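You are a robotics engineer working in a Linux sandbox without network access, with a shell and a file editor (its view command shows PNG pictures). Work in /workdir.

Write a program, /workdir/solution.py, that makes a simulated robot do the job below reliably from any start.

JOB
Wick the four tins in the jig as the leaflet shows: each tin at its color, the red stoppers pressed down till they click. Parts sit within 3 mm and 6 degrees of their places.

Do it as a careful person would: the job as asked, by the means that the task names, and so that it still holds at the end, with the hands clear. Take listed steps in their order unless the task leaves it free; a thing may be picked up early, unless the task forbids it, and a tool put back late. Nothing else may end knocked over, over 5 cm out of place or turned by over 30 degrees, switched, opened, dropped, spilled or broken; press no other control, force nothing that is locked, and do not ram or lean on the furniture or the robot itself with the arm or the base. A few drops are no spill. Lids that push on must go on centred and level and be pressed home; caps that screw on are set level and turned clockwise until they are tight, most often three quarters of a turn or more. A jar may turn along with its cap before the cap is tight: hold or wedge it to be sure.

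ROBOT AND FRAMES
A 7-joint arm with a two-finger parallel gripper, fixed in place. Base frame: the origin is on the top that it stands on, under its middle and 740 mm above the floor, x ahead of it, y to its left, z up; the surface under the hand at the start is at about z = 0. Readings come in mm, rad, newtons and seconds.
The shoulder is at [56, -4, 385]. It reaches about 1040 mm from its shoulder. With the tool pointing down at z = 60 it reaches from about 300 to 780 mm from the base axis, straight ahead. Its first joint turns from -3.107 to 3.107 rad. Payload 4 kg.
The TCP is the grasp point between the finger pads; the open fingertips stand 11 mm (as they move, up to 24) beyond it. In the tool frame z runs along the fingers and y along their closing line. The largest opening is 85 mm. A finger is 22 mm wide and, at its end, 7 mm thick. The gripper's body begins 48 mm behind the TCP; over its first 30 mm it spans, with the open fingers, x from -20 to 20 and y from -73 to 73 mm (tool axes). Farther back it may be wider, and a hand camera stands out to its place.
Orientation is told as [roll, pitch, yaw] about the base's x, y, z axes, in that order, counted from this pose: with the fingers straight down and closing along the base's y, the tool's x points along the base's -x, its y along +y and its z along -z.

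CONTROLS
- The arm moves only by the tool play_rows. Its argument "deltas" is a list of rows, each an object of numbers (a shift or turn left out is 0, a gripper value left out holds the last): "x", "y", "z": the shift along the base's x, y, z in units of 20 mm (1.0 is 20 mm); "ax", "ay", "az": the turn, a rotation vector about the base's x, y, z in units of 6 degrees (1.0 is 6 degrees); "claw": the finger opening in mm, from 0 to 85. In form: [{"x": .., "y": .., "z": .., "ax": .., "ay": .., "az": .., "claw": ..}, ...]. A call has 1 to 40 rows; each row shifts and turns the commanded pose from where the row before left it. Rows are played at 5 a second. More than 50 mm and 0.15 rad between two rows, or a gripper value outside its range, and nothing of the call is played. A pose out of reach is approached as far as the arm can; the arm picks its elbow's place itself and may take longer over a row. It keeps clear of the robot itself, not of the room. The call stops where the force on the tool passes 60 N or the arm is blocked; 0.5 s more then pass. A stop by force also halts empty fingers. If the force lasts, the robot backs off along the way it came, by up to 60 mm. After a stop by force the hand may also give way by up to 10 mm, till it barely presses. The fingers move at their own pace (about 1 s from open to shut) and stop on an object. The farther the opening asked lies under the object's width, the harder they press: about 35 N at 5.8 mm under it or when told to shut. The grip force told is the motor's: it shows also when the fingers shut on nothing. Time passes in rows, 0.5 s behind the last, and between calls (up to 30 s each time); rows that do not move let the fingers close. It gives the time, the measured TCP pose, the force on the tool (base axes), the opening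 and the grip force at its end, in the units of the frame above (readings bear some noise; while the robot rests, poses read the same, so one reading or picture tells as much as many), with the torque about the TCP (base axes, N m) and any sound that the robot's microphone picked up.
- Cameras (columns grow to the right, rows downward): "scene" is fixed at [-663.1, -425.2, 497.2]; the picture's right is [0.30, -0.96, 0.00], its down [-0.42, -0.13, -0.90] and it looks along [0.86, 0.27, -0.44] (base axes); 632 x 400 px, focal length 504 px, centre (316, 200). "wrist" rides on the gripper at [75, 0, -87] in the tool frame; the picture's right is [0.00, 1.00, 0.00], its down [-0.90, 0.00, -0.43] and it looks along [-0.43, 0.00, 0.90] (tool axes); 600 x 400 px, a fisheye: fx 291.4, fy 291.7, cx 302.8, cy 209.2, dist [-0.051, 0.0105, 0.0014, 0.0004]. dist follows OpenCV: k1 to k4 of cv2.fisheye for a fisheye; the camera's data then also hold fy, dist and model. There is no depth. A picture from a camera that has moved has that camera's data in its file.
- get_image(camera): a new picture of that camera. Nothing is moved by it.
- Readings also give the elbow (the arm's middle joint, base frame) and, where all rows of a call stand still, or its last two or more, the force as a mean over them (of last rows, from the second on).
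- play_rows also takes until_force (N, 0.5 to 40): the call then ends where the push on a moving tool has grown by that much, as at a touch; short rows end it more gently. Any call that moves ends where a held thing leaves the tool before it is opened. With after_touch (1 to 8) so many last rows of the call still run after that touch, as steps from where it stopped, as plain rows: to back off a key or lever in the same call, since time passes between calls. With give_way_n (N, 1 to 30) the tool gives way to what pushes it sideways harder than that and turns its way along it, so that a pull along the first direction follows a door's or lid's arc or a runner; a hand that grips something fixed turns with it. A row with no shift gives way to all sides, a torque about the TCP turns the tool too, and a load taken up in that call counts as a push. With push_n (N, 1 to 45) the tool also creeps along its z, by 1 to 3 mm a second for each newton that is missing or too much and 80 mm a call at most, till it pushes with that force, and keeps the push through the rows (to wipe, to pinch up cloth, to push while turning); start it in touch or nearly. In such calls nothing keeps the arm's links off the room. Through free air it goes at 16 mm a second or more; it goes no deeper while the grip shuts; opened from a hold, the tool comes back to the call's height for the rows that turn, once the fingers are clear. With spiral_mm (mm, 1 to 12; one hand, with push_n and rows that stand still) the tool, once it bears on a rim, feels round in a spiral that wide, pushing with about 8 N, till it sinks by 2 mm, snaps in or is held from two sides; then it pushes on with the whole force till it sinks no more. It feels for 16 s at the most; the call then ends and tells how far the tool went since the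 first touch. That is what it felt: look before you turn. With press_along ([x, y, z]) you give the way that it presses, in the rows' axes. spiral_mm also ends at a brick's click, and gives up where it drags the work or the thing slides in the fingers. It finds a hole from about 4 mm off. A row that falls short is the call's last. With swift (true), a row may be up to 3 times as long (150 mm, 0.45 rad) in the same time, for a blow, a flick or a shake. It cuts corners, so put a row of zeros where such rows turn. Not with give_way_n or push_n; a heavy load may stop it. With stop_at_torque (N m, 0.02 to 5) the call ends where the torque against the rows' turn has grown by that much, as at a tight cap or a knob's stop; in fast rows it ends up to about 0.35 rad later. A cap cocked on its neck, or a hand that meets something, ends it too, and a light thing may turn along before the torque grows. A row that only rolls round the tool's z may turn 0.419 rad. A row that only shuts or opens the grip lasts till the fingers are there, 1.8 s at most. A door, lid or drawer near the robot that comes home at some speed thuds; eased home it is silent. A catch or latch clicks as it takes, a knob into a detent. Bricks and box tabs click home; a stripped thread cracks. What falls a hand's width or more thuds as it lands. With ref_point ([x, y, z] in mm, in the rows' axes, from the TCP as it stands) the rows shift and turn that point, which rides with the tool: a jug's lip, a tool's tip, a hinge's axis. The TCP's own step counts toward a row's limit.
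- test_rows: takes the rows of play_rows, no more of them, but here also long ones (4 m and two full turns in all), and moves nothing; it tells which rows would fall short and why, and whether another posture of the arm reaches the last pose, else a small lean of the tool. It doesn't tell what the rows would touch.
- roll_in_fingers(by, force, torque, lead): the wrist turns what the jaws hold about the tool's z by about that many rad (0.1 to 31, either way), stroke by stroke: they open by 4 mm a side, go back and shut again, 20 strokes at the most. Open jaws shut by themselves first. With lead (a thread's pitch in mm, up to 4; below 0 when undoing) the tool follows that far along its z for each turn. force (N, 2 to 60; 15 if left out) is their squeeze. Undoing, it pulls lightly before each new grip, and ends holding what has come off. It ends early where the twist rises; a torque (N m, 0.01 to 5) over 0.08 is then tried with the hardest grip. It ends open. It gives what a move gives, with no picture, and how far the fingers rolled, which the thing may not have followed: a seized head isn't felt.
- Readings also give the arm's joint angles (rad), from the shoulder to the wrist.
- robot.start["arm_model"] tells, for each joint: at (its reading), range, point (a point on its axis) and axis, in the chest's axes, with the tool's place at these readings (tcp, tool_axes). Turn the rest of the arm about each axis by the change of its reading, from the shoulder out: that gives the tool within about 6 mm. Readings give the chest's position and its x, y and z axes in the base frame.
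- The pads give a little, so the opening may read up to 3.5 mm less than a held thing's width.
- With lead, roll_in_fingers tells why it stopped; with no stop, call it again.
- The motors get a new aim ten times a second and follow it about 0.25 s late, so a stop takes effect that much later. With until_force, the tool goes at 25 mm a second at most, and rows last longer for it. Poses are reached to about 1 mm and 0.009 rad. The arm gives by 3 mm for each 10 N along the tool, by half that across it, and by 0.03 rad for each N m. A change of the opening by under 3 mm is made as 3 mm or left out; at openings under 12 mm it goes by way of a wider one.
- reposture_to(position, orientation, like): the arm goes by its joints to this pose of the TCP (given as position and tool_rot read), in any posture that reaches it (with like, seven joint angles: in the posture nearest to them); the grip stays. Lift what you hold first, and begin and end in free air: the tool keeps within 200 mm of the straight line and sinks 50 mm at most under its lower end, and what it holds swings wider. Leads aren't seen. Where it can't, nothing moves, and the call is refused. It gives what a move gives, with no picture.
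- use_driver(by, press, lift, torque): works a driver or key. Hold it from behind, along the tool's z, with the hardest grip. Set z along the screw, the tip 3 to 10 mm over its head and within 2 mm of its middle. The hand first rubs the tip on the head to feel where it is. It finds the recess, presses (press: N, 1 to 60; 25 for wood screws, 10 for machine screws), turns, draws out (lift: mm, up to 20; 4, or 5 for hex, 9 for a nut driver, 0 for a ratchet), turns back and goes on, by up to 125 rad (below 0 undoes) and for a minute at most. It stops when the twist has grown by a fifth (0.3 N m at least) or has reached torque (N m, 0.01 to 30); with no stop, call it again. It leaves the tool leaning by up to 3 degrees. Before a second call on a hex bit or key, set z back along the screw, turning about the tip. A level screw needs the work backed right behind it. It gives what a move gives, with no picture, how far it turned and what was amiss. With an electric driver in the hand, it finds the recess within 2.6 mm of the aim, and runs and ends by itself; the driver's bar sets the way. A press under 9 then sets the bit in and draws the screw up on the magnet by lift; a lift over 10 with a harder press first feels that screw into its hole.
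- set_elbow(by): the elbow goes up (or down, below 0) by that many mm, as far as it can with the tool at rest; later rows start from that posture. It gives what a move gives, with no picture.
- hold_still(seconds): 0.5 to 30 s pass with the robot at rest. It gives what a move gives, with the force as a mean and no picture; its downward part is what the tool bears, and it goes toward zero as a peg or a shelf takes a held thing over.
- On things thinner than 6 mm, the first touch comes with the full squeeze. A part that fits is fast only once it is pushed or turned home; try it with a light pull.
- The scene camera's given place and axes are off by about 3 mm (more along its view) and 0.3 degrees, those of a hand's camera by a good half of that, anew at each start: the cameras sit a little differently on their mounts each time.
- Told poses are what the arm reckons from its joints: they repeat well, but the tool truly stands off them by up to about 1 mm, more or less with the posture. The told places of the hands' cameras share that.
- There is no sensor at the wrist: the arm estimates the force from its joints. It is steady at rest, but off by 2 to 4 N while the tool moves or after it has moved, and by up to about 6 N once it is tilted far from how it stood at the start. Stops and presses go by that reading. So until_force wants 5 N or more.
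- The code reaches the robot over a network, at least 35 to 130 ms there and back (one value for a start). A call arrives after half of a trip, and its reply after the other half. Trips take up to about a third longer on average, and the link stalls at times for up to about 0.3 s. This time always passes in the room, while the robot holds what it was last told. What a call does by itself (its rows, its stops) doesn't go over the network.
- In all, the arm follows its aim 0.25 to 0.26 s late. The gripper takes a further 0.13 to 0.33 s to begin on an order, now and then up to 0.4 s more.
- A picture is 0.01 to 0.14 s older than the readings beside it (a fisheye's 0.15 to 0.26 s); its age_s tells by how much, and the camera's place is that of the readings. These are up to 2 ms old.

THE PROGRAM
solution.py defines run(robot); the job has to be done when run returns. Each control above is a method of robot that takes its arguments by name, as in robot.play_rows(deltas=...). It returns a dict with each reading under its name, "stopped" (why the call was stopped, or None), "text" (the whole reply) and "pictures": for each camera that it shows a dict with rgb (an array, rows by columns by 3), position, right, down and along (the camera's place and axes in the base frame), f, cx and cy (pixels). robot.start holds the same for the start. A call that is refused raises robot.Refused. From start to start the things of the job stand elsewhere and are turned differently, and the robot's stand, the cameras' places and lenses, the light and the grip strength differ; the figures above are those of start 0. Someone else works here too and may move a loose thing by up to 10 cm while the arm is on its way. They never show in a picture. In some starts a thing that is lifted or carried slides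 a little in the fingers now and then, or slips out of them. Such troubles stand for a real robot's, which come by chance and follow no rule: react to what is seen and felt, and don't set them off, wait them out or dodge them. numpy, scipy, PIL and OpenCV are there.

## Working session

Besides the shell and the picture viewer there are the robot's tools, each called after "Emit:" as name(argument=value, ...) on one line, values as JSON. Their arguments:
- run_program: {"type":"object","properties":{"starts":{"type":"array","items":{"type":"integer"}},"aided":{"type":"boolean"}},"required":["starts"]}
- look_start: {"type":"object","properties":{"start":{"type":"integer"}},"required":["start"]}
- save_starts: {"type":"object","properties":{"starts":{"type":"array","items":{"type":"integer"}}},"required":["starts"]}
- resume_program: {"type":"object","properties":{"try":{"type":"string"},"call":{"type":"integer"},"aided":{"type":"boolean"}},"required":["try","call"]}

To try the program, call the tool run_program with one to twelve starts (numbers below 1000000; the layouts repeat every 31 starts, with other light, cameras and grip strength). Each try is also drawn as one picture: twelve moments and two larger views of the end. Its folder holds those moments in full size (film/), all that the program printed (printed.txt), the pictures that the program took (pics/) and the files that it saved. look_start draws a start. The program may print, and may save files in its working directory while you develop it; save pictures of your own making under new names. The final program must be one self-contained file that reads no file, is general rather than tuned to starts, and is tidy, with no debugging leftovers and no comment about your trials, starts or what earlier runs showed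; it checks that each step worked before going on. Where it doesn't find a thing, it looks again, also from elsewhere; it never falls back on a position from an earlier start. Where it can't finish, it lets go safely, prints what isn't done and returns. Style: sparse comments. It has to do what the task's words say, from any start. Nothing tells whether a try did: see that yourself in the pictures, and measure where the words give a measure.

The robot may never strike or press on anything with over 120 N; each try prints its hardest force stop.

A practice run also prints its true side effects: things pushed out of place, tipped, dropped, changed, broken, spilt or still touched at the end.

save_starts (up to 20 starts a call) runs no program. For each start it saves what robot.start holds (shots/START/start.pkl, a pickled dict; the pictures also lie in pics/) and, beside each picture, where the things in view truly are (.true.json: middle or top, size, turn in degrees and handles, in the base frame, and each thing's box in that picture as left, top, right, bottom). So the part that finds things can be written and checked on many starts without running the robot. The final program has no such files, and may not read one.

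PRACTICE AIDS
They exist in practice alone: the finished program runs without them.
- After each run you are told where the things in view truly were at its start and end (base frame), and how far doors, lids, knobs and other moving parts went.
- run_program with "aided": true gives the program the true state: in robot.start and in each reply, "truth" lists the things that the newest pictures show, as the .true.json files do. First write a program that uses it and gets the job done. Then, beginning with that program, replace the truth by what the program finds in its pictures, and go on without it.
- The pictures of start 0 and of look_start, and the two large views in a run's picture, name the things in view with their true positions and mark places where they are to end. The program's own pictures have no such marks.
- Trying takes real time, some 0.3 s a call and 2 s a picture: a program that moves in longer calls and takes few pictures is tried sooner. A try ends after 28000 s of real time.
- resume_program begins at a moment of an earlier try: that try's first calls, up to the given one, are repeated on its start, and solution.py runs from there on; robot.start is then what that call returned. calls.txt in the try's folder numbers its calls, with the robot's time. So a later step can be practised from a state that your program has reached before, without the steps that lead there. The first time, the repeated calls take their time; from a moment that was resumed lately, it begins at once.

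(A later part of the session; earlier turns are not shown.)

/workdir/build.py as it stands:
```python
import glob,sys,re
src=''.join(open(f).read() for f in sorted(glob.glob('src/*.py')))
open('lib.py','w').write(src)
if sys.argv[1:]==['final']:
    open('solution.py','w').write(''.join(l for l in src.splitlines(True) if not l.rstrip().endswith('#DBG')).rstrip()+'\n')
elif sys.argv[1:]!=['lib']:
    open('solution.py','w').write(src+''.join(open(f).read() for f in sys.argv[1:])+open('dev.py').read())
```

```bash
cd /workdir && cat src/i_bench.py src/j_job.py
```

```text
# Where the hand looks from, in the jig's frame: x, y, height, heading and tilt.
STATIONS = ((0, 20, 240, -70, 5), (-280, 0, 240, -60, 5), (-110, -100, 175, 0, 0), (-300, -110, 230, 70, 5),
            (-210, 50, 220, 90, 10), (0, -90, 190, 90, 0), (250, 60, 230, 90, 5), (300, -110, 230, 110, 0),
            (100, -100, 175, 180, 0), (280, 20, 240, -110, 5))
MORE_STATIONS = ((-340, -170, 200, 110, 0), (-340, 90, 200, 0, 0), (-180, -60, 165, -30, 0), (-50, -70, 165, -140, 0),
                 (60, -70, 165, -40, 0), (190, -60, 165, -150, 0), (90, 120, 200, 0, 0), (340, 150, 200, 180, 0),
                 (350, -190, 200, 70, 0))


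class Bench:
    """What stands where on the table, and how the hand gets round it."""

    def __init__(self, arm):
        self.arm = arm
        self.jig = None
        self.colours = []
        self.fixed = [Thing("stand", np.zeros(3))]
        self.loose = []
        self.disturbed = False
        self.stacks = [{} for _ in POCKET_X]

    def seated(self):
        return [thing for stack in self.stacks for thing in stack.values()]

    def obstacles(self, *ignored):
        return np.vstack([thing.surface
                          for thing in self.fixed + self.loose + self.seated() if thing not in ignored])

    def seat(self, kind, pocket):
        return Thing(kind, self.jig.world([POCKET_X[pocket], 0, SEAT_Z[kind]]), turn(UP, self.jig.yaw + 90),
                     self.colours[pocket] if kind == "tin" else "")

    def parts_for(self, seat):
        return [thing for thing in self.loose if (thing.kind, thing.colour) == (seat.kind, seat.colour)]

    def part_at(self, seat):
        near = (thing for thing in self.parts_for(seat) if np.linalg.norm(thing.foot - seat.foot) < 9 and thing.lean < 15)
        return next(near, None)

    def free_spot(self, thing):
        """A clear place on the table, in easy reach and not far from the thing."""
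        spots = self.jig.world(sheet((-380, 380), (-170, 180), 0, 15))
        room = cKDTree(self.obstacles(thing)[:, :2]).query(spots[:, :2])[0]
        radius = np.linalg.norm((spots - self.arm.shoulder)[:, :2], axis=1)
        merit = (np.minimum(room, 85) - np.maximum(abs(radius - 470) - 150, 0)
                 - 0.02 * np.linalg.norm(spots - thing.foot, axis=1))
        return Thing("spot", spots[merit.argmax()])

    def draw_out(self, held):
        """Draw a held thing out from under the stand's edge, so that it can be lifted."""
        arm, stand, obstacles = self.arm, cKDTree(skin("stand")[:, :2]), self.obstacles()

        def is_out(pose):
            return stand.query(pose.in_room(held).surface[:, :2])[0].min() > 9

        if not is_out(arm.aim):
            poses = (arm.aim.moved(far * way + 25 * UP) for far in (12, 24, 36, 48) for way in circle(12))
            arm.move(max(filter(is_out, poses), default=arm.aim,
                         key=lambda pose: round(clearance(pose, arm.gap, arm.gap, obstacles))), step=10)

    def travel(self, goal, held=None):
        """Go up, swing across at a height that clears everything, and come down at the goal."""
        arm, obstacles, ways = self.arm, self.obstacles(), []
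        if apart(arm.aim.tcp, goal.tcp) > 15 or np.linalg.norm(arm.aim.axes - goal.axes) > 0.22:
            least = max(carry_height(pose, held) for pose in (arm.aim, goal)) if held else TRAVEL_Z
            for z in np.arange(least, least + 241, 30):
                ends = [arm.within_reach(pose.at_height(max(z, pose.tcp[2]))) for pose in (arm.aim, goal)]
                first, last = map(arm.joints, ends)
                path = np.linspace(first, last, int(abs(last - first).max() / 4) + 3)
                room = [clearance(arm.pose_at(joints), arm.gap, arm.gap, obstacles, held, 22) for joints in path]
                ways.append((min(room), z, ends[1]))
                if min(room) > max(6, min(room[0], room[-1]) - 3):
                    break
            _, z, end = max(ways, key=lambda way: round(way[0]))
            if _ < 10: print('  way', [round(w[0]) for w in ways]) #DBG
            arm.rise(z)
            arm.swing(end)
        if np.linalg.norm(arm.aim.tcp - goal.tcp) + 100 * np.linalg.norm(arm.aim.axes - goal.axes) > 0.2:
            arm.move(goal)

    def look_from(self, pose):
        self.travel(self.arm.nearest_reachable(pose))
        return self.arm.look()

    def look_round(self):
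        """Two views from beside where the hand is, as far as there is room."""
        arm, middle, obstacles, views = self.arm, self.arm.aim, self.obstacles(), []
        for side, up in ((-45, 0), (45, 0), (0, 0), (0, 40)):
            pose = arm.within_reach(middle.moved(side * middle.axes[:, 1] + up * UP))
            if len(views) < 2 and (not side or clearance(pose, arm.gap, arm.gap, obstacles, enough=15) > 12):
                arm.move(pose)
                views.append(arm.look())
        arm.move(middle)
        return views

    def look_closely(self, thing):
        """Views of a thing from all round it."""
        poses, outward = [], bearing(thing.middle - self.arm.shoulder)
        for way in circle(6):
            yaw = outward + 180 + np.clip(wrap(bearing(way) - outward), -100, 100)
            pose = Pose.of(at_height(thing.middle + 115 * way, LOOK_Z + 10), yaw, 0)
            poses.append(pose.moved(-CAMERA_AT[0] * pose.axes[:, 0]))
        return self.look_from_all(poses)

    def search_jig(self):
        self.jig = find_jig(self.arm.look())
        for radius, side in itertools.product((330, 450), (35, 0, -40, 70, -80)):
            if self.jig:
                return
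            place = at_height(self.arm.shoulder + turn(UP, side)[:, 0] * radius, 300)
            with suppress(Trouble):
                self.arm.rise(300)
                self.jig = find_jig(self.look_from(Pose.of(place, side + 25, -8)))
        if not self.jig:
            raise Trouble("the jig was not found")

    def look_from_all(self, poses):
        arm, obstacles, views = self.arm, self.obstacles(), []
        arm.rise(TRAVEL_Z)
        for pose in sorted(map(arm.nearest_reachable, poses), key=lambda pose: -arm.last_joint * arm.joints(pose)[6]):
            for raised in (pose.moved(up * UP) for up in (0, 40, 80)):
                if clearance(raised, 85, 85, obstacles) >= ROOMY and arm.reaches(raised):
                    with suppress(Trouble):
                        self.travel(raised)
                        arm.set_claw(85)
                        views.append(arm.look())
                    break
        if len(views) < 2:
            raise Trouble("there is no room to look")
        return views

    def tour(self, stations):
        return self.look_from_all(Pose.of(self.jig.world([x, y, z]), self.jig.yaw + heading, tilt)
                                  for x, y, z, heading, tilt in stations)

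    def set_up(self):
        """Find the jig, its labels and all that stands round it."""
        self.search_jig()
        stand = self.fixed[0]
        self.fixed = [stand, leaflet_at(self.jig, -60), leaflet_at(self.jig, 60)]
        views = self.tour(STATIONS)
        self.jig, self.arm.mount, error = calibrate(views, self.jig)
        if error > 0.8:
            raise Trouble("the jig could not be measured")
        self.fixed = [stand, self.jig]
        scan = Scan(views, self.jig, self.fixed)
        self.fixed += [scan.leaflet(), *scan.find("rest", 1)]
        self.colours = [TIN_COLOURS[k] for k in linear_sum_assignment(label_costs(views, self.jig))[1]]
        self.survey(views)
        self.disturbed = True

    def survey(self, views=None):
        """Find the parts that are not yet seated; where some do not show, look from elsewhere too."""
        views = views or self.tour(STATIONS)
        if not self.take_stock(views):
            self.take_stock(views + self.tour(MORE_STATIONS), thorough=True)

    def take_stock(self, views, thorough=False):
        seats = [self.seat(kind, pocket) for kind in ("tin", "stopper", "bar", "wick")
                 for pocket, stack in enumerate(self.stacks) if kind not in stack]
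        scan = Scan(views, self.jig, self.fixed + self.seated(), seats)
        missing, found = Counter((seat.kind, seat.colour) for seat in seats), []
        for fallen in (False, True)[:1 + thorough]:
            new = [thing for (kind, colour), count in missing.items() for thing in scan.find(kind, count, colour, fallen)]
            for thing in new:
                unmoved = any(apart(thing.foot, old.foot) < 3 and not old.doubtful for old in self.parts_for(thing))
                thing.doubtful = fallen or (self.disturbed and not unmoved)
            missing -= Counter((thing.kind, thing.colour) for thing in new)
            found += new
        self.loose = found
        self.scan = scan if __name__ == 'lib' else None #DBG
        print('  stock', len(self.loose), '/', len(seats), 'min %.2f' % min([t.score for t in self.loose] + [1]), *['%s%s l%d' % (t.kind, t.middle.round(), t.lean) for t in self.loose if t.doubtful]) #DBG
        return not missing


# Heights over a seat: from which a part is felt down, at which it has caught, and at which it can be shifted.
HOVER = {"tin": 22.0, "wick": 48.0, "bar": 52.0, "stopper": 40.0, "spot": 20.0}
CAUGHT = {"tin": 3.2, "wick": 7.0, "bar": 7.0, "stopper": 7.0}
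FREE = {"tin": 16.0, "wick": 5.0, "bar": 2.0, "stopper": 2.0}
LOOK_Z = 125.0
TRIES = 6


class Job:
    def __init__(self, robot):
        self.arm = Arm(robot)
        self.bench = Bench(self.arm)
        self.grip = None

    def round_seat(self, seat, *ignored):
        stack = [thing for thing in self.bench.seated() if apart(thing.foot, seat.foot) < 10]
        return self.bench.obstacles(*stack, *ignored)

    def plan(self, thing, seat):
        return plan_grip(self.arm, thing, seat, self.round_seat(thing, thing), self.round_seat(seat, thing))

    def hover(self, thing, seat):
        grip = self.plan(thing, seat)
        if not grip:
            raise Trouble(f"there is no way to grip the {thing.kind}")
        self.arm.set_claw(grip.opening)
        self.bench.travel(grip.pose.at_height(max(LOOK_Z, grip.pose.tcp[2] + 40)))
        return grip

    def check_grip(self):
        if not max(1.0, self.grip.width - 4.5) < self.arm.gap < self.grip.width + 2.5:
            raise Trouble(f"the {self.grip.held.kind} is not in the fingers")

    def take(self, thing, seat):
        arm = self.arm
        thing.doubtful = True
        self.hover(thing, seat)
        tag('pre', thing.kind) #DBG
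        seen = locate(thing, self.bench.look_round(), 10)
        note('pre', seen, thing) #DBG
        if seen.score < LIKELY:
            raise Trouble(f"the {thing.kind} is no longer where it was")
        thing.foot, thing.axes = seen.foot - UP * seen.lowest * (seen.lowest < 2), seen.axes
        grip = self.hover(thing, seat)
        arm.move(grip.pose, step=5, until_force=12)
        tag('at', thing.kind) #DBG
        view = arm.look()
        seen = refine(search(thing, [view], 5), [view], [AHEAD, LEFT])
        note('at', seen, thing) #DBG
        if seen.score < 0.25 or apart(seen.foot, thing.foot) > 4:
            raise Trouble(f"the {thing.kind} is no longer where it was")
        arm.set_claw(grip.width - GRIPS[thing.kind][2])
        grip.held.foot += (seen.foot - thing.foot) @ grip.pose.axes * [0.5, 0, 0.5]
        self.grip = grip
        self.check_grip()
        self.bench.loose.remove(thing)
        self.bench.draw_out(grip.held)

    def measure_held(self):
        """Look at the held thing, and allow for how it has slid or turned in the fingers."""
        tag('over', self.grip.held.kind) #DBG
        views, pose = [self.arm.look()], self.arm.pose
        self.check_grip()
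        thing, (x, y, z) = pose.in_room(self.grip.held), pose.axes.T
        slides = np.arange(-9, 9.1, 0.75)
        scores = Match(thing, views)(thing.foot + np.outer(slides, z), thing.axes) - 0.008 * abs(slides)
        spins = [0.4 * y] * (thing.kind in ("tin", "bar")) + [UP] * (self.grip.width > 70)
        seen = refine(replace(thing, foot=thing.foot + slides[scores.argmax()] * z), views, [x / 4, 0.4 * y, z], spins)
        note('over', seen, thing) #DBG
        if apart(seen.foot, thing.foot) > 6 or seen.score < 0.2:
            raise Trouble(f"the {thing.kind} has slid in the fingers")
        moved = np.linalg.norm(seen.foot - thing.foot) > 3.5 or np.linalg.norm(seen.axes - thing.axes) > 0.06
        if moved or thing.kind == "tin":
            self.grip.held = pose.in_hand(seen)

    def feel_down(self, pose, below=7.0):
        """Go down till the held thing rests; gives how far over the pose that is."""
        self.arm.follow(pose.moved(-below * UP), step=2.5, until_force=6)
        self.check_grip()
        return self.arm.pose.tcp[2] - pose.tcp[2]

    def insert(self, pose):
        """Feel the held thing into its seat; where it catches, try a little to each side."""
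        arm = self.arm
        for shift in (*np.zeros((2, 3)), *(1.2 * circle(4)), *(2.5 * circle(6))):
            goal = pose.moved(turn(UP, pose.yaw) @ shift)
            arm.move(goal.at_height(arm.aim.tcp[2]))
            height = self.feel_down(goal)
            if abs(height) > 2: print('  %s dz %.1f' % (self.grip.held.kind, height), shift[:2].round(1), 'tilt %d' % pose.tilt) #DBG
            if height < CAUGHT[self.grip.held.kind]:
                return
            arm.move(arm.aim.moved(4 * UP))
        raise Trouble(f"the {self.grip.held.kind} does not go into its seat")

    def release(self):
        self.arm.set_claw(release_opening(self.grip.width))
        self.grip = None
        self.arm.rise(LOOK_Z + 5)

    def carry(self, seat):
        held = self.grip.held
        pose, _ = plan_setting(self.arm, held, self.grip.width, seat, self.round_seat(seat), self.arm.last_joint)
        if not pose:
            raise Trouble(f"there is no way to set the {held.kind} down")
        self.bench.travel(pose.moved(HOVER[seat.kind] * UP), held)
        return pose

    def put_aside(self):
        """Leave the held thing on a clear part of the table, as near to upright as the hand can turn it."""
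        spot = self.bench.free_spot(self.arm.pose.in_room(self.grip.held))
        self.feel_down(self.carry(spot), below=12)
        self.bench.loose.append(replace(self.arm.pose.in_room(self.grip.held), doubtful=True))
        print('  aside', self.grip.held.kind, 'tilt %d -> %d lean %d low %.1f' % (self.grip.pose.tilt, self.arm.aim.tilt, self.bench.loose[-1].lean, self.bench.loose[-1].lowest)) #DBG
        self.release()

    def examine(self, thing):
        """Find out how a thing rests that has fallen or been moved."""
        tag('exam', thing.kind) #DBG
        seen = settle(thing, self.bench.look_closely(thing), 12.5)
        note('exam', seen, thing) #DBG
        if seen.score < LIKELY:
            raise Trouble(f"the {thing.kind} is no longer where it was")
        thing.foot, thing.axes, thing.doubtful = seen.foot, seen.axes, False

    def move_aside(self, thing):
        if thing.doubtful:
            self.examine(thing)
        self.take(thing, self.bench.free_spot(thing))
        self.put_aside()

    def make_room(self):
        """Move aside the parts that the filled jig would hem in."""
        bench = self.bench
        tall = [thing for thing in bench.loose if thing.kind in ("tin", "wick")]
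        filled = [bench.seat(kind, pocket).surface for kind in SEAT_Z for pocket in range(len(POCKET_X))]
        for thing in [thing for thing in bench.loose if thing not in tall]:
            spot = bench.free_spot(thing)
            now = self.plan(thing, spot)
            later = plan_grip(self.arm, thing, spot, np.vstack([bench.obstacles(thing, *tall), *filled]), bench.obstacles(thing))
            if now and not (later and later.cost < now.cost + 5):
                print('  early', thing.kind, thing.foot.round(), round(now.cost), later and round(later.cost)) #DBG
                self.move_aside(thing)

    def clicked(self):
        return any(word in sound for sound in self.arm.sounds for word in ("snap", "click"))

    def click_home(self, seat):
        """Press the stopper down, first in the grip and then with the fingertips, till it clicks."""
        arm = self.arm
        if not self.clicked():
            arm.press(21)
        if not self.clicked():
            top = Pose(seat.world(UP * SIZE["stopper"][2]), arm.aim.axes)
            top = top.moved(-top.axes @ [11 * np.clip(top.tilt / 8, -1, 1), 0, tip_depth(7)])
            arm.set_claw(release_opening(self.grip.width))
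            arm.move(top.moved(4 * UP))
            arm.set_claw(7)
            arm.move(top.moved(0.5 * UP))
            arm.press(48)
            arm.move(top.moved(5 * UP))
            print('  top press', self.clicked(), 'tilt %d' % top.tilt) #DBG

    def choose(self, seat):
        """The part that is easiest to bring to the seat; if need be, one is first stood up within easy reach."""
        for _ in range(10):
            parts = self.bench.parts_for(seat)
            grips = {thing: grip for thing in parts if not thing.doubtful and (grip := self.plan(thing, seat))}
            if grips:
                return min(grips, key=lambda thing: grips[thing].cost)
            if doubtful := [thing for thing in parts if thing.doubtful]:
                self.examine(doubtful[0])
            elif movable := [thing for thing in parts if self.plan(thing, self.bench.free_spot(thing))]:
                self.move_aside(movable[-1])
            else:
                break
        raise Trouble(f"no {seat.kind} was found within reach")

    def clear_seat(self, seat):
        for thing in list(self.bench.loose):
            points = thing.surface[thing.surface[:, 2] > POCKET_FLOOR]
            if (np.linalg.norm((points - seat.foot)[:, :2], axis=1) < POCKET_R + 4).any():
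                self.move_aside(thing)

    def fit(self, seat, wick, thing=None):
        """Bring a part to its seat, or right the one that is there, and see how it sits."""
        aim = replace(seat, foot=at_height((seat.foot + wick.foot) / 2, seat.foot[2])) if wick else seat
        if thing:
            print('  righting', thing.kind, (thing.foot - seat.foot).round(1), round(thing.lean), round(wrap(thing.yaw - seat.yaw, 180))) #DBG
            self.take(thing, aim)
            self.arm.move(self.arm.aim.moved(FREE[seat.kind] * UP))
        else:
            self.clear_seat(seat)
            self.take(self.choose(seat), aim)
            self.carry(aim)
        self.measure_held()
        self.insert(pose_to_set(self.grip.held, aim, self.arm.aim.yaw))
        if seat.kind == "stopper":
            self.click_home(aim)
        self.release()
        tag('post', seat.kind, int(np.argmin(abs(self.bench.jig.local(seat.foot)[0] - POCKET_X)))) #DBG
        seen = inspect(seat, self.bench.look_round())
        note('post', seen, seat) #DBG
        if seen.score < LIKELY:
            raise Trouble(f"the {seat.kind} is not at its seat")
        self.bench.loose.append(seen)

    def let_go(self):
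        """Put down what the hand holds, and lift it clear."""
        arm = self.arm
        if self.grip:
            with suppress(Trouble):
                self.check_grip()
                self.put_aside()
        if self.grip:
            with suppress(Trouble):
                self.check_grip()
                self.feel_down(arm.aim.at_height(20))
            self.release()
        arm.rise(TRAVEL_Z)

    @contextmanager
    def recovering(self):
        """After any trouble, free the hand and find out anew where everything is."""
        try:
            yield
        except Trouble as trouble:
            print(f"Looking again: {trouble}.")
            self.let_go()
            tag('tour') #DBG
            self.bench.survey()

    def complete(self, kind, pocket):
        bench, stack, seat = self.bench, self.bench.stacks[pocket], self.bench.seat(kind, pocket)
        self.arm.sounds.clear()
        for tries_left in range(TRIES, -1, -1):
            thing = bench.part_at(seat)
            if thing and sits_well(thing, seat) and (kind != "stopper" or self.clicked()):
                bench.loose.remove(thing)
                stack[kind] = thing
                return
            if tries_left:
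                with self.recovering():
                    self.fit(seat, stack.get("wick"), thing)

    def work(self):
        tag('tour') #DBG
        self.bench.set_up()
        tag('cal', self.bench.jig.foot, self.bench.jig.yaw, self.arm.mount) #DBG
        for _ in range(TRIES):
            with self.recovering():
                self.make_room()
                break
        for step, kind in enumerate(SEAT_Z):
            for pocket, stack in enumerate(self.bench.stacks):
                if len(stack) == step:
                    self.complete(kind, pocket)


def run(robot):
    job = Job(robot)
    try:
        job.work()
    except Trouble as trouble:
        print(f"Stopped: {trouble}")
    with suppress(Trouble):
        job.let_go()
    missing = [f"{kind} at pocket {pocket + 1}" for kind in SEAT_Z
               for pocket, stack in enumerate(job.bench.stacks) if kind not in stack]
    print("Not done: " + ", ".join(missing) if missing else "All four tins are wicked.")
```

```bash
cd /workdir && cat dev.py t_sab.py x_trace.py x_plan.py ed.py && python3 build.py
```

```text
import pickle as _pk
class _Log:
    def __init__(s, robot):
        s._r = robot; s.start = robot.start; s.Refused = robot.Refused; s.n = 0
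        s._f = open('log.pkl', 'wb'); s._put('start', {}, robot.start)
    def _put(s, name, k, o):
        o = dict(o); o['pictures'] = {c: {a: b for a, b in p.items() if a != 'rgb'} for c, p in o.get('pictures', {}).items()}
        _pk.dump((name, k, o), s._f); s._f.flush()
        if o.get('truth') is not None: s.truth = o['truth']
    def __getattr__(s, name):
        if name == 'truth': return None
        def f(**k):
            o = getattr(s._r, name)(**k); s.n += 1; s._put(name, k, o); return o
        return f
def tag(*a): _L._put('tag', {'tag': a}, {})
def note(what, seen, ref):
    _L._put('note', dict(what=what, kind=seen.kind, foot=seen.foot, axes=seen.axes, score=seen.score, ref=ref.foot.copy(), ref_axes=ref.axes.copy()), {})
    d = apart(seen.foot, ref.foot)
    if what == 'exam': print('  exam %s%s l%d s%.2f' % (seen.kind, seen.middle.round(), seen.lean, seen.score), [(t['tilt'], round(float(np.linalg.norm(seen.middle - t['centre'])), 1)) for t in _L.truth or [] if t['name'].endswith(seen.kind) and apart(t['centre'], seen.middle) < 25])
    elif d > 2.2 or seen.score < (.3 if what == 'over' else .4): print('  %s %s d%.1f s%.2f' % (what, seen.kind, d, seen.score))
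_run = run
def run(robot):
    global _L
    _L = _Log(robot)
    _run(_L)

_carry = Job.carry
def _sab_carry(self, seat):
    arm, bench = self.arm, self.bench
    if not hasattr(self, 'rng'):
        self.rng = np.random.default_rng(int(abs(arm.robot.start['position'][0]) * 10)); self.due = {k: self.rng.integers(4) for k in SEAT_Z}
    rng = self.rng
    if seat.kind in self.due:
        self.due[seat.kind] -= 1
        if self.due[seat.kind] == -1:
            arm.rise(carry_height(arm.aim, self.grip.held) - rng.uniform(0, 30))
            goal = arm.within_reach(Pose(at_height(arm.aim.tcp + (seat.foot - arm.aim.tcp) * rng.uniform(0, .4), arm.aim.tcp[2]), arm.aim.axes))
            d = goal.tcp - arm.aim.tcp; n = int(np.linalg.norm(d) / 40) + 4
            spin = arm.aim.axes[:, 1] * rng.choice([-1, 1]) * min(1.3, 6 / n)
            if clearance(goal, 40, 40, bench.obstacles(), enough=60) < 45: spin *= 0; d *= .2
            rows = [dict(zip(('x', 'y', 'z', 'ax', 'ay', 'az'), np.r_[d / 20 / n, spin].tolist())) for k in range(n)]
            rows[-1]['claw'] = min(85., self.grip.width + 25)
            rows += [{}] * 3 + [dict(zip(('ax', 'ay', 'az'), (-spin).tolist()))] * n
            arm._read(arm.robot.play_rows(deltas=rows)); arm.aim = arm.pose
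            raise Trouble('SABOTAGE ' + seat.kind)
    return _carry(self, seat)
Job.carry = _sab_carry
import sys; from logs import *
from lib import *
D=sys.argv[1]; E=entries('runs/'+D)
if len(sys.argv)==2:
    print(' '.join('%d:%s'%(i,''.join(str(x)[:4] for x in a['tag'][:3] if not hasattr(x,'shape'))) for i,(n,a,o) in enumerate(E) if n=='tag' and a['tag'][0] in('pre','over','tour'))); sys.exit()
lo,hi=int(sys.argv[2]),int(sys.argv[3]); pos=(0,0)
for i,(n,a,o) in enumerate(E):
    if 'position' in o: pos=o['position']
    if not lo<=i<=hi or n=='hold_still': continue
    if n=='tag': print(i,a['tag'])
    elif n=='note': print(i,'note',a['what'],a['foot'].round(1),round(bearing(a['axes'][:,0]),1),'ref',a['ref'].round(1),round(bearing(a['ref_axes'][:,0]),1),round(a['score'],2))
    elif n=='get_image': print('   ',o['file'].split('/')[-1][:4],[(t['name'][-4:],[int(x) for x in t['centre']],int(t['yaw']),t['tilt']) for t in o.get('truth') or [] if apart(t['centre'],pos)<60])
    else: print(i,n[:4],len(a.get('deltas',[])),a.get('until_force',''),a.get('deltas',[{}])[0].get('claw',''),o['position'],np.degrees(o['tool_rot']).round(0),o['contact_force'],o['finger_gap'],o.get('heard',''),(o['stopped'] or '')[:40])
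from data import *; import time,sys
L=pickle.load(open('layouts.pkl','rb'))
class R:
    def __init__(s,n): s.start=L[n]['start']
def job_of(n,upto=2):
    j=Job(R(n)); b=j.bench; b.fixed=[Thing(**d) for d in L[n]['fixed']]; b.jig=b.fixed[1]; b.colours=L[n]['colours']; b.loose=[Thing(**d) for d in L[n]['loose']]
    for k in list(SEAT_Z)[:upto]:
        b.loose=[t for t in b.loose if t.kind!=k]
        for p in range(4): b.stacks[p][k]=b.seat(k,p)
    return j
def show(j,t,g):
    if not g: return 'NONE'
    h=g.pose.in_room(g.held); k=wrap(h.yaw-t.yaw); o=t.local(g.pose.tcp+g.pose.axes[:,2]*20)[0]
    return 't%d y%d k%d o%d w%d c%.1f $%.0f'%(g.pose.tilt,wrap(g.pose.yaw),k,o,g.opening,clearance(g.pose,g.width,g.opening,j.bench.obstacles(t)),g.cost)
if __name__=='__main__':
  for n in map(int,sys.argv[1:]):
    out=[];t0=time.time()
    for step,kind in enumerate(SEAT_Z):
        j=job_of(n,step); b=j.bench
        for p in range(4):
            seat=b.seat(kind,p); P=b.parts_for(seat); G={t:g for t in P if (g:=j.plan(t,seat))}
            if not P: continue
            t=min(G,key=lambda t:G[t].cost) if G else P[0]
            if not G or G[t].cost>7: out.append('%s%s->%d %s / spot %s'%(kind,t.foot[:2].astype(int),p,show(j,t,G.get(t)),show(j,t,j.plan(t,b.free_spot(t)))))
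            b.loose.remove(t); b.stacks[p][kind]=seat
    print(n,round(time.time()-t0),'s',' ; '.join(out))
def sub(f,a,b):
    f='src/'+f+'.py'; s=open(f).read(); assert s.count(a)==1,(f,s.count(a),a); open(f,'w').write(s.replace(a,b))
def cut(f,a,b,new):
    f='src/'+f+'.py'; s=open(f).read(); assert s.count(a)==1,(f,s.count(a),a); i=s.index(a); j=s.index(b,i+1) if b else len(s); open(f,'w').write(s[:i]+new+s[j:])
```

Emit:
run_program(starts=[93,94,96,97,98,100,101,103,115,123], aided=true)

```text
start 93: the program ran to its end; ended at 768 s after 585 calls; force stops 0; side effects: none; picture: runs/018_start93/film.png
truly, at the start (base frame, mm): teal tin middle [419.0, -53.0, 21.0], turned -142.0 degrees; waxed wick middle [380.0, -102.0, 37.0], turned 75.0 degrees; wick bar middle [-59.0, -200.0, 6.0], turned 167.0 degrees; pink tin middle [462.0, 97.0, 21.0], turned -9.0 degrees; waxed wick middle [310.0, -167.0, 37.0], turned 101.0 degrees; wick bar middle [-107.0, -284.0, 6.0], turned -136.0 degrees; yellow tin middle [503.0, -137.0, 21.0], turned 34.0 degrees; waxed wick middle [274.0, -360.0, 37.0], turned 164.0 degrees; wick bar middle [56.0, -527.0, 6.0], turned 159.0 degrees; blue tin middle [331.0, 122.0, 21.0], turned -77.0 degrees; waxed wick middle [187.0, -335.0, 37.0], turned 69.0 degrees; wick bar middle [-109.0, -412.0, 6.0], turned 122.0 degrees; red wick stopper middle [204.0, -292.0, 7.0], turned -26.0 degrees; red wick stopper middle [54.0, -372.0, 7.0], turned -135.0 degrees; red wick stopper middle [53.0, -419.0, 7.0], turned 122.0 degrees; red wick stopper middle [16.0, -404.0, 7.0], turned 10.0 degrees
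truly, at the end (base frame, mm): teal tin middle [303.0, -98.0, 29.0], turned -164.0 degrees; wick bar middle [302.0, -97.0, 51.0], turned 135.0 degrees; pink tin middle [240.0, -162.0, 29.0], turned -69.0 degrees; waxed wick middle [240.0, -162.0, 49.0], turned 58.0 degrees; wick bar middle [113.0, -289.0, 51.0], turned -45.0 degrees; yellow tin middle [176.0, -225.0, 29.0], turned -10.0 degrees; waxed wick middle [302.0, -97.0, 49.0], turned -148.0 degrees; wick bar middle [239.0, -161.0, 51.0], turned 135.0 degrees; blue tin middle [112.0, -289.0, 29.0], turned -175.0 degrees; wick bar middle [176.0, -225.0, 51.0], turned 135.0 degrees; red wick stopper middle [302.0, -97.0, 64.0], turned 37.0 degrees; red wick stopper middle [112.0, -290.0, 64.0], turned -120.0 degrees; red wick stopper middle [176.0, -224.0, 64.0], turned 147.0 degrees; red wick stopper middle [240.0, -162.0, 64.0], turned 67.0 degrees; wick rest middle [299.0, -264.0, 4.0], turned -135.0 degrees; leaflet middle [393.0, -428.0, 133.0], turned -134.0 degrees
  stock 16 / 16 min 0.46
  top press True tilt 0
  top press True tilt 4
All four tins are wicked.

start 94: the program ran to its end; ended at 1030 s after 749 calls; force stops 0; side effects: none; picture: runs/018_start94/film.png
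truly, at the start (base frame, mm): teal tin middle [398.0, 446.0, 21.0], turned 160.0 degrees; waxed wick middle [379.0, 359.0, 37.0], turned 36.0 degrees; wick bar middle [138.0, -124.0, 6.0], turned -115.0 degrees; pink tin middle [123.0, 512.0, 21.0], turned -5.0 degrees; waxed wick middle [355.0, 225.0, 37.0], turned -169.0 degrees; wick bar middle [336.0, -121.0, 6.0], turned 101.0 degrees; yellow tin middle [266.0, 545.0, 21.0], turned -128.0 degrees; waxed wick middle [454.0, 138.0, 37.0], turned -10.0 degrees; wick bar middle [457.0, -177.0, 6.0], turned 55.0 degrees; blue tin middle [194.0, 374.0, 21.0], turned 94.0 degrees; waxed wick middle [398.0, 150.0, 41.0], turned -90.0 degrees; wick bar middle [146.0, 37.0, 6.0], turned -95.0 degrees; red wick stopper middle [371.0, 59.0, 7.0], turned 162.0 degrees; red wick stopper middle [324.0, 6.0, 7.0], turned -156.0 degrees; red wick stopper middle [369.0, -49.0, 7.0], turned -31.0 degrees; red wick stopper middle [413.0, -41.0, 7.0], turned -122.0 degrees
truly, at the end (base frame, mm): teal tin middle [283.0, 345.0, 29.0], turned 167.0 degrees; waxed wick middle [284.0, 164.0, 49.0], turned 24.0 degrees; wick bar middle [284.0, 344.0, 51.0], turned 0.0 degrees; pink tin middle [283.0, 255.0, 29.0], turned -42.0 degrees; waxed wick middle [283.0, 344.0, 49.0], turned -155.0 degrees; wick bar middle [283.0, 164.0, 51.0], turned 180.0 degrees; yellow tin middle [283.0, 165.0, 29.0], turned -165.0 degrees; waxed wick middle [284.0, 254.0, 49.0], turned 19.0 degrees; wick bar middle [284.0, 73.0, 51.0], turned -1.0 degrees; blue tin middle [283.0, 75.0, 29.0], turned 64.0 degrees; waxed wick middle [283.0, 74.0, 49.0], turned -80.0 degrees; wick bar middle [283.0, 254.0, 51.0], turned 0.0 degrees; red wick stopper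 middle [284.0, 254.0, 64.0], turned -158.0 degrees; red wick stopper middle [283.0, 344.0, 64.0], turned -98.0 degrees; red wick stopper middle [283.0, 74.0, 64.0], turned -8.0 degrees; red wick stopper middle [284.0, 164.0, 64.0], turned -82.0 degrees
  stock 15 / 16 min 0.49
  stock 16 / 16 min 0.47
Looking again: the arm stopped (stopped in row 4: the held thing left the tool; the commanded pose is now the measured one).
  stock 11 / 12 min 0.49 wick[357. 224.  37.] l0
  stock 12 / 12 min 0.48 bar[ 138. -125.    6.] l0 wick[357. 225.  37.] l0
  exam wick[357. 225.  37.] l0 s0.51 [(0, 0.7)]
  way [6, 5, 6, 5, 6, 5, 6, 9]
  exam bar[ 139. -124.    6.] l0 s0.57 [(0, 0.6)]
  top press True tilt 4
All four tins are wicked.

start 96: the program ran to its end; ended at 779 s after 598 calls; force stops 0; side effects: none; picture: runs/018_start96/film.png
truly, at the start (base frame, mm): teal tin middle [658.0, 156.0, 21.0], turned 122.0 degrees; waxed wick middle [598.0, 109.0, 37.0], turned -129.0 degrees; wick bar middle [226.0, 32.0, 6.0], turned -106.0 degrees; pink tin middle [722.0, 346.0, 21.0], turned -135.0 degrees; waxed wick middle [572.0, 1.0, 37.0], turned 121.0 degrees; wick bar middle [272.0, -253.0, 6.0], turned 91.0 degrees; yellow tin middle [650.0, 294.0, 21.0], turned -46.0 degrees; waxed wick middle [456.0, 47.0, 37.0], turned -108.0 degrees; wick bar middle [197.0, -219.0, 6.0], turned -117.0 degrees; blue tin middle [403.0, 336.0, 21.0], turned 151.0 degrees; waxed wick middle [405.0, -119.0, 37.0], turned 125.0 degrees; wick bar middle [176.0, -63.0, 6.0], turned -138.0 degrees; red wick stopper middle [395.0, -44.0, 7.0], turned -153.0 degrees; red wick stopper middle [312.0, -109.0, 7.0], turned -114.0 degrees; red wick stopper middle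 [321.0, -184.0, 7.0], turned 146.0 degrees; red wick stopper middle [389.0, -195.0, 7.0], turned -128.0 degrees
truly, at the end (base frame, mm): teal tin middle [515.0, 186.0, 29.0], turned 137.0 degrees; waxed wick middle [514.0, 185.0, 49.0], turned -112.0 degrees; wick bar middle [452.0, 122.0, 51.0], turned -45.0 degrees; pink tin middle [452.0, 121.0, 29.0], turned -135.0 degrees; wick bar middle [324.0, -5.0, 51.0], turned 135.0 degrees; yellow tin middle [388.0, 58.0, 29.0], turned -61.0 degrees; wick bar middle [388.0, 58.0, 51.0], turned -45.0 degrees; blue tin middle [324.0, -6.0, 29.0], turned 106.0 degrees; waxed wick middle [453.0, 121.0, 49.0], turned 163.0 degrees; wick bar middle [515.0, 185.0, 51.0], turned -44.0 degrees; red wick stopper middle [514.0, 185.0, 64.0], turned -111.0 degrees; red wick stopper middle [323.0, -5.0, 64.0], turned -92.0 degrees; red wick stopper middle [389.0, 58.0, 64.0], turned -162.0 degrees; red wick stopper middle [453.0, 121.0, 64.0], turned -76.0 degrees; wick rest middle [511.0, 19.0, 4.0], turned -135.0 degrees; leaflet middle [634.0, -125.0, 133.0], turned -135.0 degrees
  stock 16 / 16 min 0.46
  way [7]
  way [0, 1, 1, 1, 1, 1, 2, 1, 2]
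  top press True tilt 0
  top press True tilt 0
  top press True tilt 4
All four tins are wicked.

start 97: the program ran to its end; ended at 793 s after 583 calls; force stops 0; side effects: none; picture: runs/018_start97/film.png
truly, at the start (base frame, mm): teal tin middle [405.0, 505.0, 21.0], turned -115.0 degrees; waxed wick middle [362.0, 423.0, 37.0], turned 38.0 degrees; wick bar middle [140.0, 102.0, 6.0], turned 93.0 degrees; pink tin middle [177.0, 682.0, 21.0], turned -96.0 degrees; waxed wick middle [343.0, 289.0, 37.0], turned -110.0 degrees; wick bar middle [357.0, 96.0, 6.0], turned -8.0 degrees; yellow tin middle [451.0, 616.0, 21.0], turned -82.0 degrees; waxed wick middle [454.0, 277.0, 37.0], turned -105.0 degrees; wick bar middle [366.0, 1.0, 6.0], turned -4.0 degrees; blue tin middle [103.0, 454.0, 21.0], turned 56.0 degrees; waxed wick middle [440.0, 190.0, 37.0], turned 0.0 degrees; wick bar middle [301.0, -83.0, 6.0], turned 16.0 degrees; red wick stopper middle [396.0, 192.0, 7.0], turned 146.0 degrees; red wick stopper middle [369.0, 44.0, 7.0], turned 59.0 degrees; red wick stopper middle [412.0, 145.0, 7.0], turned 105.0 degrees; red wick stopper middle [426.0, 44.0, 7.0], turned -28.0 degrees
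truly, at the end (base frame, mm): teal tin middle [283.0, 445.0, 29.0], turned -108.0 degrees; waxed wick middle [285.0, 265.0, 49.0], turned 32.0 degrees; wick bar middle [283.0, 445.0, 51.0], turned 179.0 degrees; pink tin middle [283.0, 355.0, 29.0], turned -119.0 degrees; wick bar middle [283.0, 174.0, 51.0], turned 0.0 degrees; yellow tin middle [283.0, 265.0, 29.0], turned -97.0 degrees; waxed wick middle [283.0, 354.0, 49.0], turned -81.0 degrees; wick bar middle [283.0, 354.0, 51.0], turned 0.0 degrees; blue tin middle [283.0, 175.0, 29.0], turned 3.0 degrees; waxed wick middle [284.0, 445.0, 49.0], turned 27.0 degrees; wick bar middle [284.0, 265.0, 51.0], turned 0.0 degrees; red wick stopper middle [284.0, 445.0, 64.0], turned 175.0 degrees; red wick stopper middle [284.0, 265.0, 64.0], turned 97.0 degrees; red wick stopper middle [284.0, 175.0, 64.0], turned 127.0 degrees; red wick stopper middle [283.0, 354.0, 64.0], turned 27.0 degrees; wick rest middle [398.0, 325.0, 4.0], turned -90.0 degrees
  stock 16 / 16 min 0.51
  top press True tilt 0
  top press True tilt 0
All four tins are wicked.

start 98: the program ran to its end; ended at 755 s after 579 calls; force stops 0; side effects: none; picture: runs/018_start98/film.png
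truly, at the start (base frame, mm): teal tin middle [309.0, 465.0, 21.0], turned 27.0 degrees; waxed wick middle [348.0, 300.0, 41.0], turned -90.0 degrees; wick bar middle [243.0, -68.0, 6.0], turned -143.0 degrees; pink tin middle [150.0, 594.0, 21.0], turned 13.0 degrees; waxed wick middle [398.0, 296.0, 37.0], turned -114.0 degrees; wick bar middle [298.0, 108.0, 6.0], turned 89.0 degrees; yellow tin middle [434.0, 548.0, 21.0], turned 33.0 degrees; waxed wick middle [297.0, 182.0, 37.0], turned 96.0 degrees; wick bar middle [265.0, -183.0, 6.0], turned 98.0 degrees; blue tin middle [81.0, 387.0, 21.0], turned -49.0 degrees; waxed wick middle [348.0, 150.0, 41.0], turned -90.0 degrees; wick bar middle [323.0, -85.0, 6.0], turned 89.0 degrees; red wick stopper middle [310.0, 41.0, 7.0], turned -133.0 degrees; red wick stopper middle [402.0, 85.0, 7.0], turned -46.0 degrees; red wick stopper middle [410.0, 150.0, 7.0], turned -132.0 degrees; red wick stopper middle [404.0, -54.0, 7.0], turned 180.0 degrees
truly, at the end (base frame, mm): teal tin middle [232.0, 345.0, 29.0], turned 27.0 degrees; waxed wick middle [233.0, 164.0, 49.0], turned -76.0 degrees; wick bar middle [233.0, 253.0, 51.0], turned 180.0 degrees; pink tin middle [232.0, 255.0, 29.0], turned -10.0 degrees; waxed wick middle [233.0, 345.0, 49.0], turned -89.0 degrees; wick bar middle [233.0, 344.0, 51.0], turned 180.0 degrees; yellow tin middle [233.0, 165.0, 29.0], turned 26.0 degrees; waxed wick middle [233.0, 74.0, 49.0], turned 88.0 degrees; wick bar middle [233.0, 73.0, 51.0], turned 180.0 degrees; blue tin middle [233.0, 75.0, 29.0], turned -139.0 degrees; waxed wick middle [232.0, 254.0, 49.0], turned -61.0 degrees; wick bar middle [233.0, 164.0, 51.0], turned -180.0 degrees; red wick stopper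 middle [233.0, 74.0, 64.0], turned -111.0 degrees; red wick stopper middle [232.0, 254.0, 64.0], turned -19.0 degrees; red wick stopper middle [233.0, 345.0, 64.0], turned -102.0 degrees; red wick stopper middle [233.0, 164.0, 64.0], turned -125.0 degrees
  stock 16 / 16 min 0.50
  stopper dz 2.2 [0. 0.] tilt 12
  top press True tilt 4
  top press True tilt 0
All four tins are wicked.

start 100: the program ran to its end; ended at 794 s after 581 calls; force stops 0; side effects: none; picture: runs/018_start100/film.png
truly, at the start (base frame, mm): teal tin middle [367.0, 463.0, 21.0], turned 10.0 degrees; waxed wick middle [350.0, 564.0, 37.0], turned -68.0 degrees; wick bar middle [487.0, -57.0, 6.0], turned 99.0 degrees; pink tin middle [239.0, 704.0, 21.0], turned -10.0 degrees; waxed wick middle [453.0, 338.0, 37.0], turned -149.0 degrees; wick bar middle [305.0, 39.0, 6.0], turned -59.0 degrees; yellow tin middle [340.0, 656.0, 21.0], turned -83.0 degrees; waxed wick middle [357.0, 335.0, 37.0], turned 176.0 degrees; wick bar middle [410.0, -23.0, 6.0], turned 160.0 degrees; blue tin middle [191.0, 591.0, 21.0], turned -38.0 degrees; waxed wick middle [347.0, 263.0, 37.0], turned -172.0 degrees; wick bar middle [193.0, -58.0, 6.0], turned -10.0 degrees; red wick stopper middle [350.0, 172.0, 7.0], turned -30.0 degrees; red wick stopper middle [450.0, 82.0, 7.0], turned -66.0 degrees; red wick stopper middle [370.0, 100.0, 7.0], turned -86.0 degrees; red wick stopper middle [429.0, 151.0, 7.0], turned -104.0 degrees
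truly, at the end (base frame, mm): teal tin middle [283.0, 445.0, 29.0], turned 11.0 degrees; waxed wick middle [284.0, 265.0, 49.0], turned -84.0 degrees; wick bar middle [284.0, 265.0, 51.0], turned -180.0 degrees; pink tin middle [283.0, 355.0, 29.0], turned -40.0 degrees; waxed wick middle [284.0, 355.0, 49.0], turned -126.0 degrees; wick bar middle [284.0, 355.0, 51.0], turned 0.0 degrees; yellow tin middle [283.0, 265.0, 29.0], turned -106.0 degrees; waxed wick middle [283.0, 444.0, 49.0], turned -169.0 degrees; wick bar middle [284.0, 175.0, 51.0], turned 180.0 degrees; blue tin middle [283.0, 175.0, 29.0], turned -83.0 degrees; waxed wick middle [284.0, 175.0, 49.0], turned -174.0 degrees; wick bar middle [284.0, 444.0, 51.0], turned 0.0 degrees; red wick stopper middle [283.0, 444.0, 64.0], turned 1.0 degrees; red wick stopper middle [284.0, 355.0, 64.0], turned -16.0 degrees; red wick stopper middle [284.0, 175.0, 64.0], turned -73.0 degrees; red wick stopper middle [284.0, 265.0, 64.0], turned -82.0 degrees
  stock 16 / 16 min 0.45
  top press True tilt 0
  top press True tilt 4
All four tins are wicked.

start 101: the program ran to its end; ended at 759 s after 584 calls; force stops 0; side effects: none; picture: runs/018_start101/film.png
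truly, at the start (base frame, mm): teal tin middle [445.0, 503.0, 21.0], turned -91.0 degrees; waxed wick middle [364.0, 425.0, 37.0], turned 78.0 degrees; wick bar middle [345.0, -35.0, 6.0], turned 14.0 degrees; pink tin middle [173.0, 591.0, 21.0], turned 47.0 degrees; waxed wick middle [374.0, 476.0, 37.0], turned 55.0 degrees; wick bar middle [185.0, -101.0, 6.0], turned -22.0 degrees; yellow tin middle [377.0, 605.0, 21.0], turned 39.0 degrees; waxed wick middle [339.0, 320.0, 37.0], turned -104.0 degrees; wick bar middle [150.0, 72.0, 6.0], turned -87.0 degrees; blue tin middle [270.0, 575.0, 21.0], turned 38.0 degrees; waxed wick middle [356.0, 259.0, 37.0], turned -23.0 degrees; wick bar middle [377.0, 35.0, 6.0], turned -180.0 degrees; red wick stopper middle [378.0, 159.0, 7.0], turned 84.0 degrees; red wick stopper middle [452.0, 85.0, 7.0], turned -172.0 degrees; red wick stopper middle [346.0, 89.0, 7.0], turned -160.0 degrees; red wick stopper middle [449.0, 173.0, 7.0], turned -166.0 degrees
truly, at the end (base frame, mm): teal tin middle [283.0, 445.0, 29.0], turned -84.0 degrees; waxed wick middle [284.0, 176.0, 49.0], turned 58.0 degrees; wick bar middle [283.0, 266.0, 51.0], turned 0.0 degrees; pink tin middle [282.0, 355.0, 29.0], turned 55.0 degrees; waxed wick middle [283.0, 266.0, 49.0], turned 56.0 degrees; wick bar middle [283.0, 355.0, 51.0], turned -180.0 degrees; yellow tin middle [283.0, 266.0, 29.0], turned 24.0 degrees; waxed wick middle [283.0, 356.0, 49.0], turned -95.0 degrees; wick bar middle [282.0, 444.0, 51.0], turned 0.0 degrees; blue tin middle [283.0, 176.0, 29.0], turned 0.0 degrees; waxed wick middle [283.0, 444.0, 49.0], turned -2.0 degrees; wick bar middle [283.0, 175.0, 51.0], turned 180.0 degrees; red wick stopper middle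 [283.0, 266.0, 64.0], turned 99.0 degrees; red wick stopper middle [283.0, 356.0, 64.0], turned -127.0 degrees; red wick stopper middle [284.0, 176.0, 64.0], turned -144.0 degrees; red wick stopper middle [283.0, 444.0, 64.0], turned -128.0 degrees
  stock 16 / 16 min 0.49
  top press True tilt 0
  top press True tilt 0
All four tins are wicked.

start 103: the program ran to its end; ended at 997 s after 725 calls; force stops 0; side effects: none; picture: runs/018_start103/film.png
truly, at the start (base frame, mm): teal tin middle [412.0, 433.0, 21.0], turned -178.0 degrees; waxed wick middle [362.0, 364.0, 37.0], turned -85.0 degrees; wick bar middle [190.0, 17.0, 6.0], turned 111.0 degrees; pink tin middle [128.0, 551.0, 21.0], turned 57.0 degrees; waxed wick middle [361.0, 275.0, 37.0], turned 105.0 degrees; wick bar middle [140.0, -99.0, 6.0], turned -136.0 degrees; yellow tin middle [315.0, 591.0, 21.0], turned 107.0 degrees; waxed wick middle [354.0, 142.0, 37.0], turned -80.0 degrees; wick bar middle [285.0, -96.0, 6.0], turned 125.0 degrees; blue tin middle [272.0, 480.0, 21.0], turned 148.0 degrees; waxed wick middle [346.0, 99.0, 37.0], turned 111.0 degrees; wick bar middle [431.0, -85.0, 6.0], turned -174.0 degrees; red wick stopper middle [385.0, 66.0, 7.0], turned -98.0 degrees; red wick stopper middle [372.0, 8.0, 7.0], turned -142.0 degrees; red wick stopper middle [404.0, 100.0, 7.0], turned -76.0 degrees; wick rest middle [398.0, 225.0, 4.0], turned -90.0 degrees
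truly, at the end (base frame, mm): teal tin middle [283.0, 345.0, 29.0], turned -171.0 degrees; waxed wick middle [284.0, 75.0, 49.0], turned -127.0 degrees; wick bar middle [283.0, 75.0, 51.0], turned 180.0 degrees; pink tin middle [283.0, 255.0, 29.0], turned 19.0 degrees; waxed wick middle [284.0, 165.0, 49.0], turned 92.0 degrees; wick bar middle [284.0, 164.0, 51.0], turned 180.0 degrees; yellow tin middle [283.0, 165.0, 29.0], turned 68.0 degrees; waxed wick middle [283.0, 255.0, 49.0], turned -61.0 degrees; wick bar middle [283.0, 255.0, 51.0], turned 180.0 degrees; blue tin middle [283.0, 75.0, 29.0], turned 94.0 degrees; waxed wick middle [284.0, 344.0, 49.0], turned 148.0 degrees; wick bar middle [284.0, 344.0, 51.0], turned 180.0 degrees; red wick stopper middle [284.0, 165.0, 64.0], turned -67.0 degrees; red wick stopper middle [284.0, 75.0, 64.0], turned -45.0 degrees; red wick stopper middle [283.0, 255.0, 64.0], turned -49.0 degrees; red wick stopper middle [284.0, 344.0, 64.0], turned -157.0 degrees
  stock 16 / 16 min 0.42
Looking again: there is no way to set the bar down.
  aside bar tilt 4 -> 4 lean 0 low -1.0
  stock 8 / 8 min 0.44 bar[425. -79.   6.] l0
Looking again: there is no way to set the bar down.
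  aside bar tilt 4 -> 4 lean 0 low -0.3
  stock 8 / 8 min 0.43 bar[ 338. -170.    6.] l0 bar[425. -80.   6.] l0
  way [9]
  exam bar[ 338. -170.    6.] l0 s0.65 [(0, 1.1)]
  exam bar[425. -79.   6.] l0 s0.65 [(0, 0.9)]
All four tins are wicked.

start 115: the program ran to its end; ended at 871 s after 648 calls; force stops 0; side effects: none; picture: runs/018_start115/film.png
truly, at the start (base frame, mm): teal tin middle [365.0, 407.0, 21.0], turned 162.0 degrees; waxed wick middle [398.0, 300.0, 41.0], turned -90.0 degrees; wick bar middle [336.0, 226.0, 6.0], turned 91.0 degrees; pink tin middle [261.0, 566.0, 21.0], turned -73.0 degrees; waxed wick middle [398.0, 250.0, 41.0], turned -90.0 degrees; wick bar middle [503.0, -82.0, 6.0], turned -62.0 degrees; yellow tin middle [450.0, 538.0, 21.0], turned -63.0 degrees; waxed wick middle [454.0, 215.0, 37.0], turned 127.0 degrees; wick bar middle [137.0, -155.0, 6.0], turned -129.0 degrees; blue tin middle [236.0, 463.0, 21.0], turned -87.0 degrees; waxed wick middle [446.0, 147.0, 37.0], turned 61.0 degrees; wick bar middle [366.0, -182.0, 6.0], turned 172.0 degrees; red wick stopper middle [375.0, 76.0, 7.0], turned 118.0 degrees; red wick stopper middle [390.0, 8.0, 7.0], turned -156.0 degrees; red wick stopper middle [438.0, 63.0, 7.0], turned -67.0 degrees; red wick stopper middle [379.0, -34.0, 7.0], turned -146.0 degrees
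truly, at the end (base frame, mm): teal tin middle [283.0, 345.0, 29.0], turned 169.0 degrees; waxed wick middle [283.0, 345.0, 49.0], turned -77.0 degrees; wick bar middle [283.0, 345.0, 51.0], turned 180.0 degrees; pink tin middle [283.0, 255.0, 29.0], turned -96.0 degrees; wick bar middle [283.0, 165.0, 51.0], turned 0.0 degrees; yellow tin middle [283.0, 166.0, 29.0], turned -86.0 degrees; waxed wick middle [283.0, 165.0, 49.0], turned 143.0 degrees; wick bar middle [283.0, 255.0, 51.0], turned 0.0 degrees; blue tin middle [283.0, 75.0, 29.0], turned -140.0 degrees; waxed wick middle [283.0, 255.0, 49.0], turned 83.0 degrees; wick bar middle [284.0, 75.0, 51.0], turned -180.0 degrees; red wick stopper middle [284.0, 75.0, 64.0], turned 122.0 degrees; red wick stopper middle [283.0, 165.0, 64.0], turned -118.0 degrees; red wick stopper middle [283.0, 345.0, 64.0], turned -22.0 degrees; red wick stopper middle [283.0, 255.0, 64.0], turned -95.0 degrees; wick rest middle [398.0, 225.0, 4.0], turned -90.0 degrees
  stock 16 / 16 min 0.45
  at tin d3.0 s0.08
Looking again: the tin is no longer where it was.
  stock 16 / 16 min 0.44 tin[311. 463.  21.] l0
  exam tin[312. 463.  21.] l0 s0.63 [(0, 0.7)]
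  tin dz 5.6 [0. 0.] tilt 2
  tin dz 5.7 [0. 0.] tilt 2
  tin dz 6.0 [0. 0.] tilt 0
  top press True tilt 0
All four tins are wicked.

start 123: the program ran to its end; ended at 852 s after 636 calls; force stops 0; side effects: none; picture: runs/018_start123/film.png
truly, at the start (base frame, mm): teal tin middle [435.0, 538.0, 21.0], turned 104.0 degrees; waxed wick middle [346.0, 543.0, 37.0], turned 31.0 degrees; wick bar middle [254.0, 68.0, 6.0], turned 152.0 degrees; pink tin middle [234.0, 689.0, 21.0], turned 14.0 degrees; waxed wick middle [452.0, 289.0, 37.0], turned 17.0 degrees; wick bar middle [146.0, 75.0, 6.0], turned 42.0 degrees; yellow tin middle [330.0, 684.0, 21.0], turned 73.0 degrees; waxed wick middle [359.0, 288.0, 37.0], turned 39.0 degrees; wick bar middle [481.0, -15.0, 6.0], turned -19.0 degrees; blue tin middle [74.0, 486.0, 21.0], turned -5.0 degrees; waxed wick middle [398.0, 250.0, 41.0], turned -90.0 degrees; wick bar middle [358.0, -4.0, 6.0], turned -149.0 degrees; red wick stopper middle [375.0, 139.0, 7.0], turned 124.0 degrees; red wick stopper middle [427.0, 171.0, 7.0], turned -149.0 degrees; red wick stopper middle [344.0, 195.0, 7.0], turned 168.0 degrees
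truly, at the end (base frame, mm): teal tin middle [283.0, 445.0, 29.0], turned 112.0 degrees; waxed wick middle [284.0, 445.0, 49.0], turned 27.0 degrees; wick bar middle [285.0, 355.0, 51.0], turned 180.0 degrees; pink tin middle [283.0, 356.0, 29.0], turned 0.0 degrees; waxed wick middle [285.0, 356.0, 49.0], turned 39.0 degrees; wick bar middle [284.0, 444.0, 51.0], turned 0.0 degrees; yellow tin middle [283.0, 265.0, 29.0], turned 36.0 degrees; waxed wick middle [284.0, 266.0, 49.0], turned 39.0 degrees; wick bar middle [283.0, 176.0, 51.0], turned 0.0 degrees; blue tin middle [283.0, 176.0, 29.0], turned -51.0 degrees; waxed wick middle [283.0, 175.0, 49.0], turned -83.0 degrees; wick bar middle [284.0, 265.0, 51.0], turned -180.0 degrees; red wick stopper middle [284.0, 445.0, 64.0], turned -8.0 degrees; red wick stopper middle [283.0, 175.0, 64.0], turned 142.0 degrees; red wick stopper middle [284.0, 266.0, 64.0], turned -145.0 degrees; red wick stopper middle [285.0, 356.0, 64.0], turned -163.0 degrees
  stock 16 / 16 min 0.49
  aside bar tilt 32 -> 31 lean 0 low 0.6
  exam bar[380.  20.   6.] l0 s0.63 [(0, 1.4)]
  top press True tilt 0
  top press True tilt 0
All four tins are wicked.
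```

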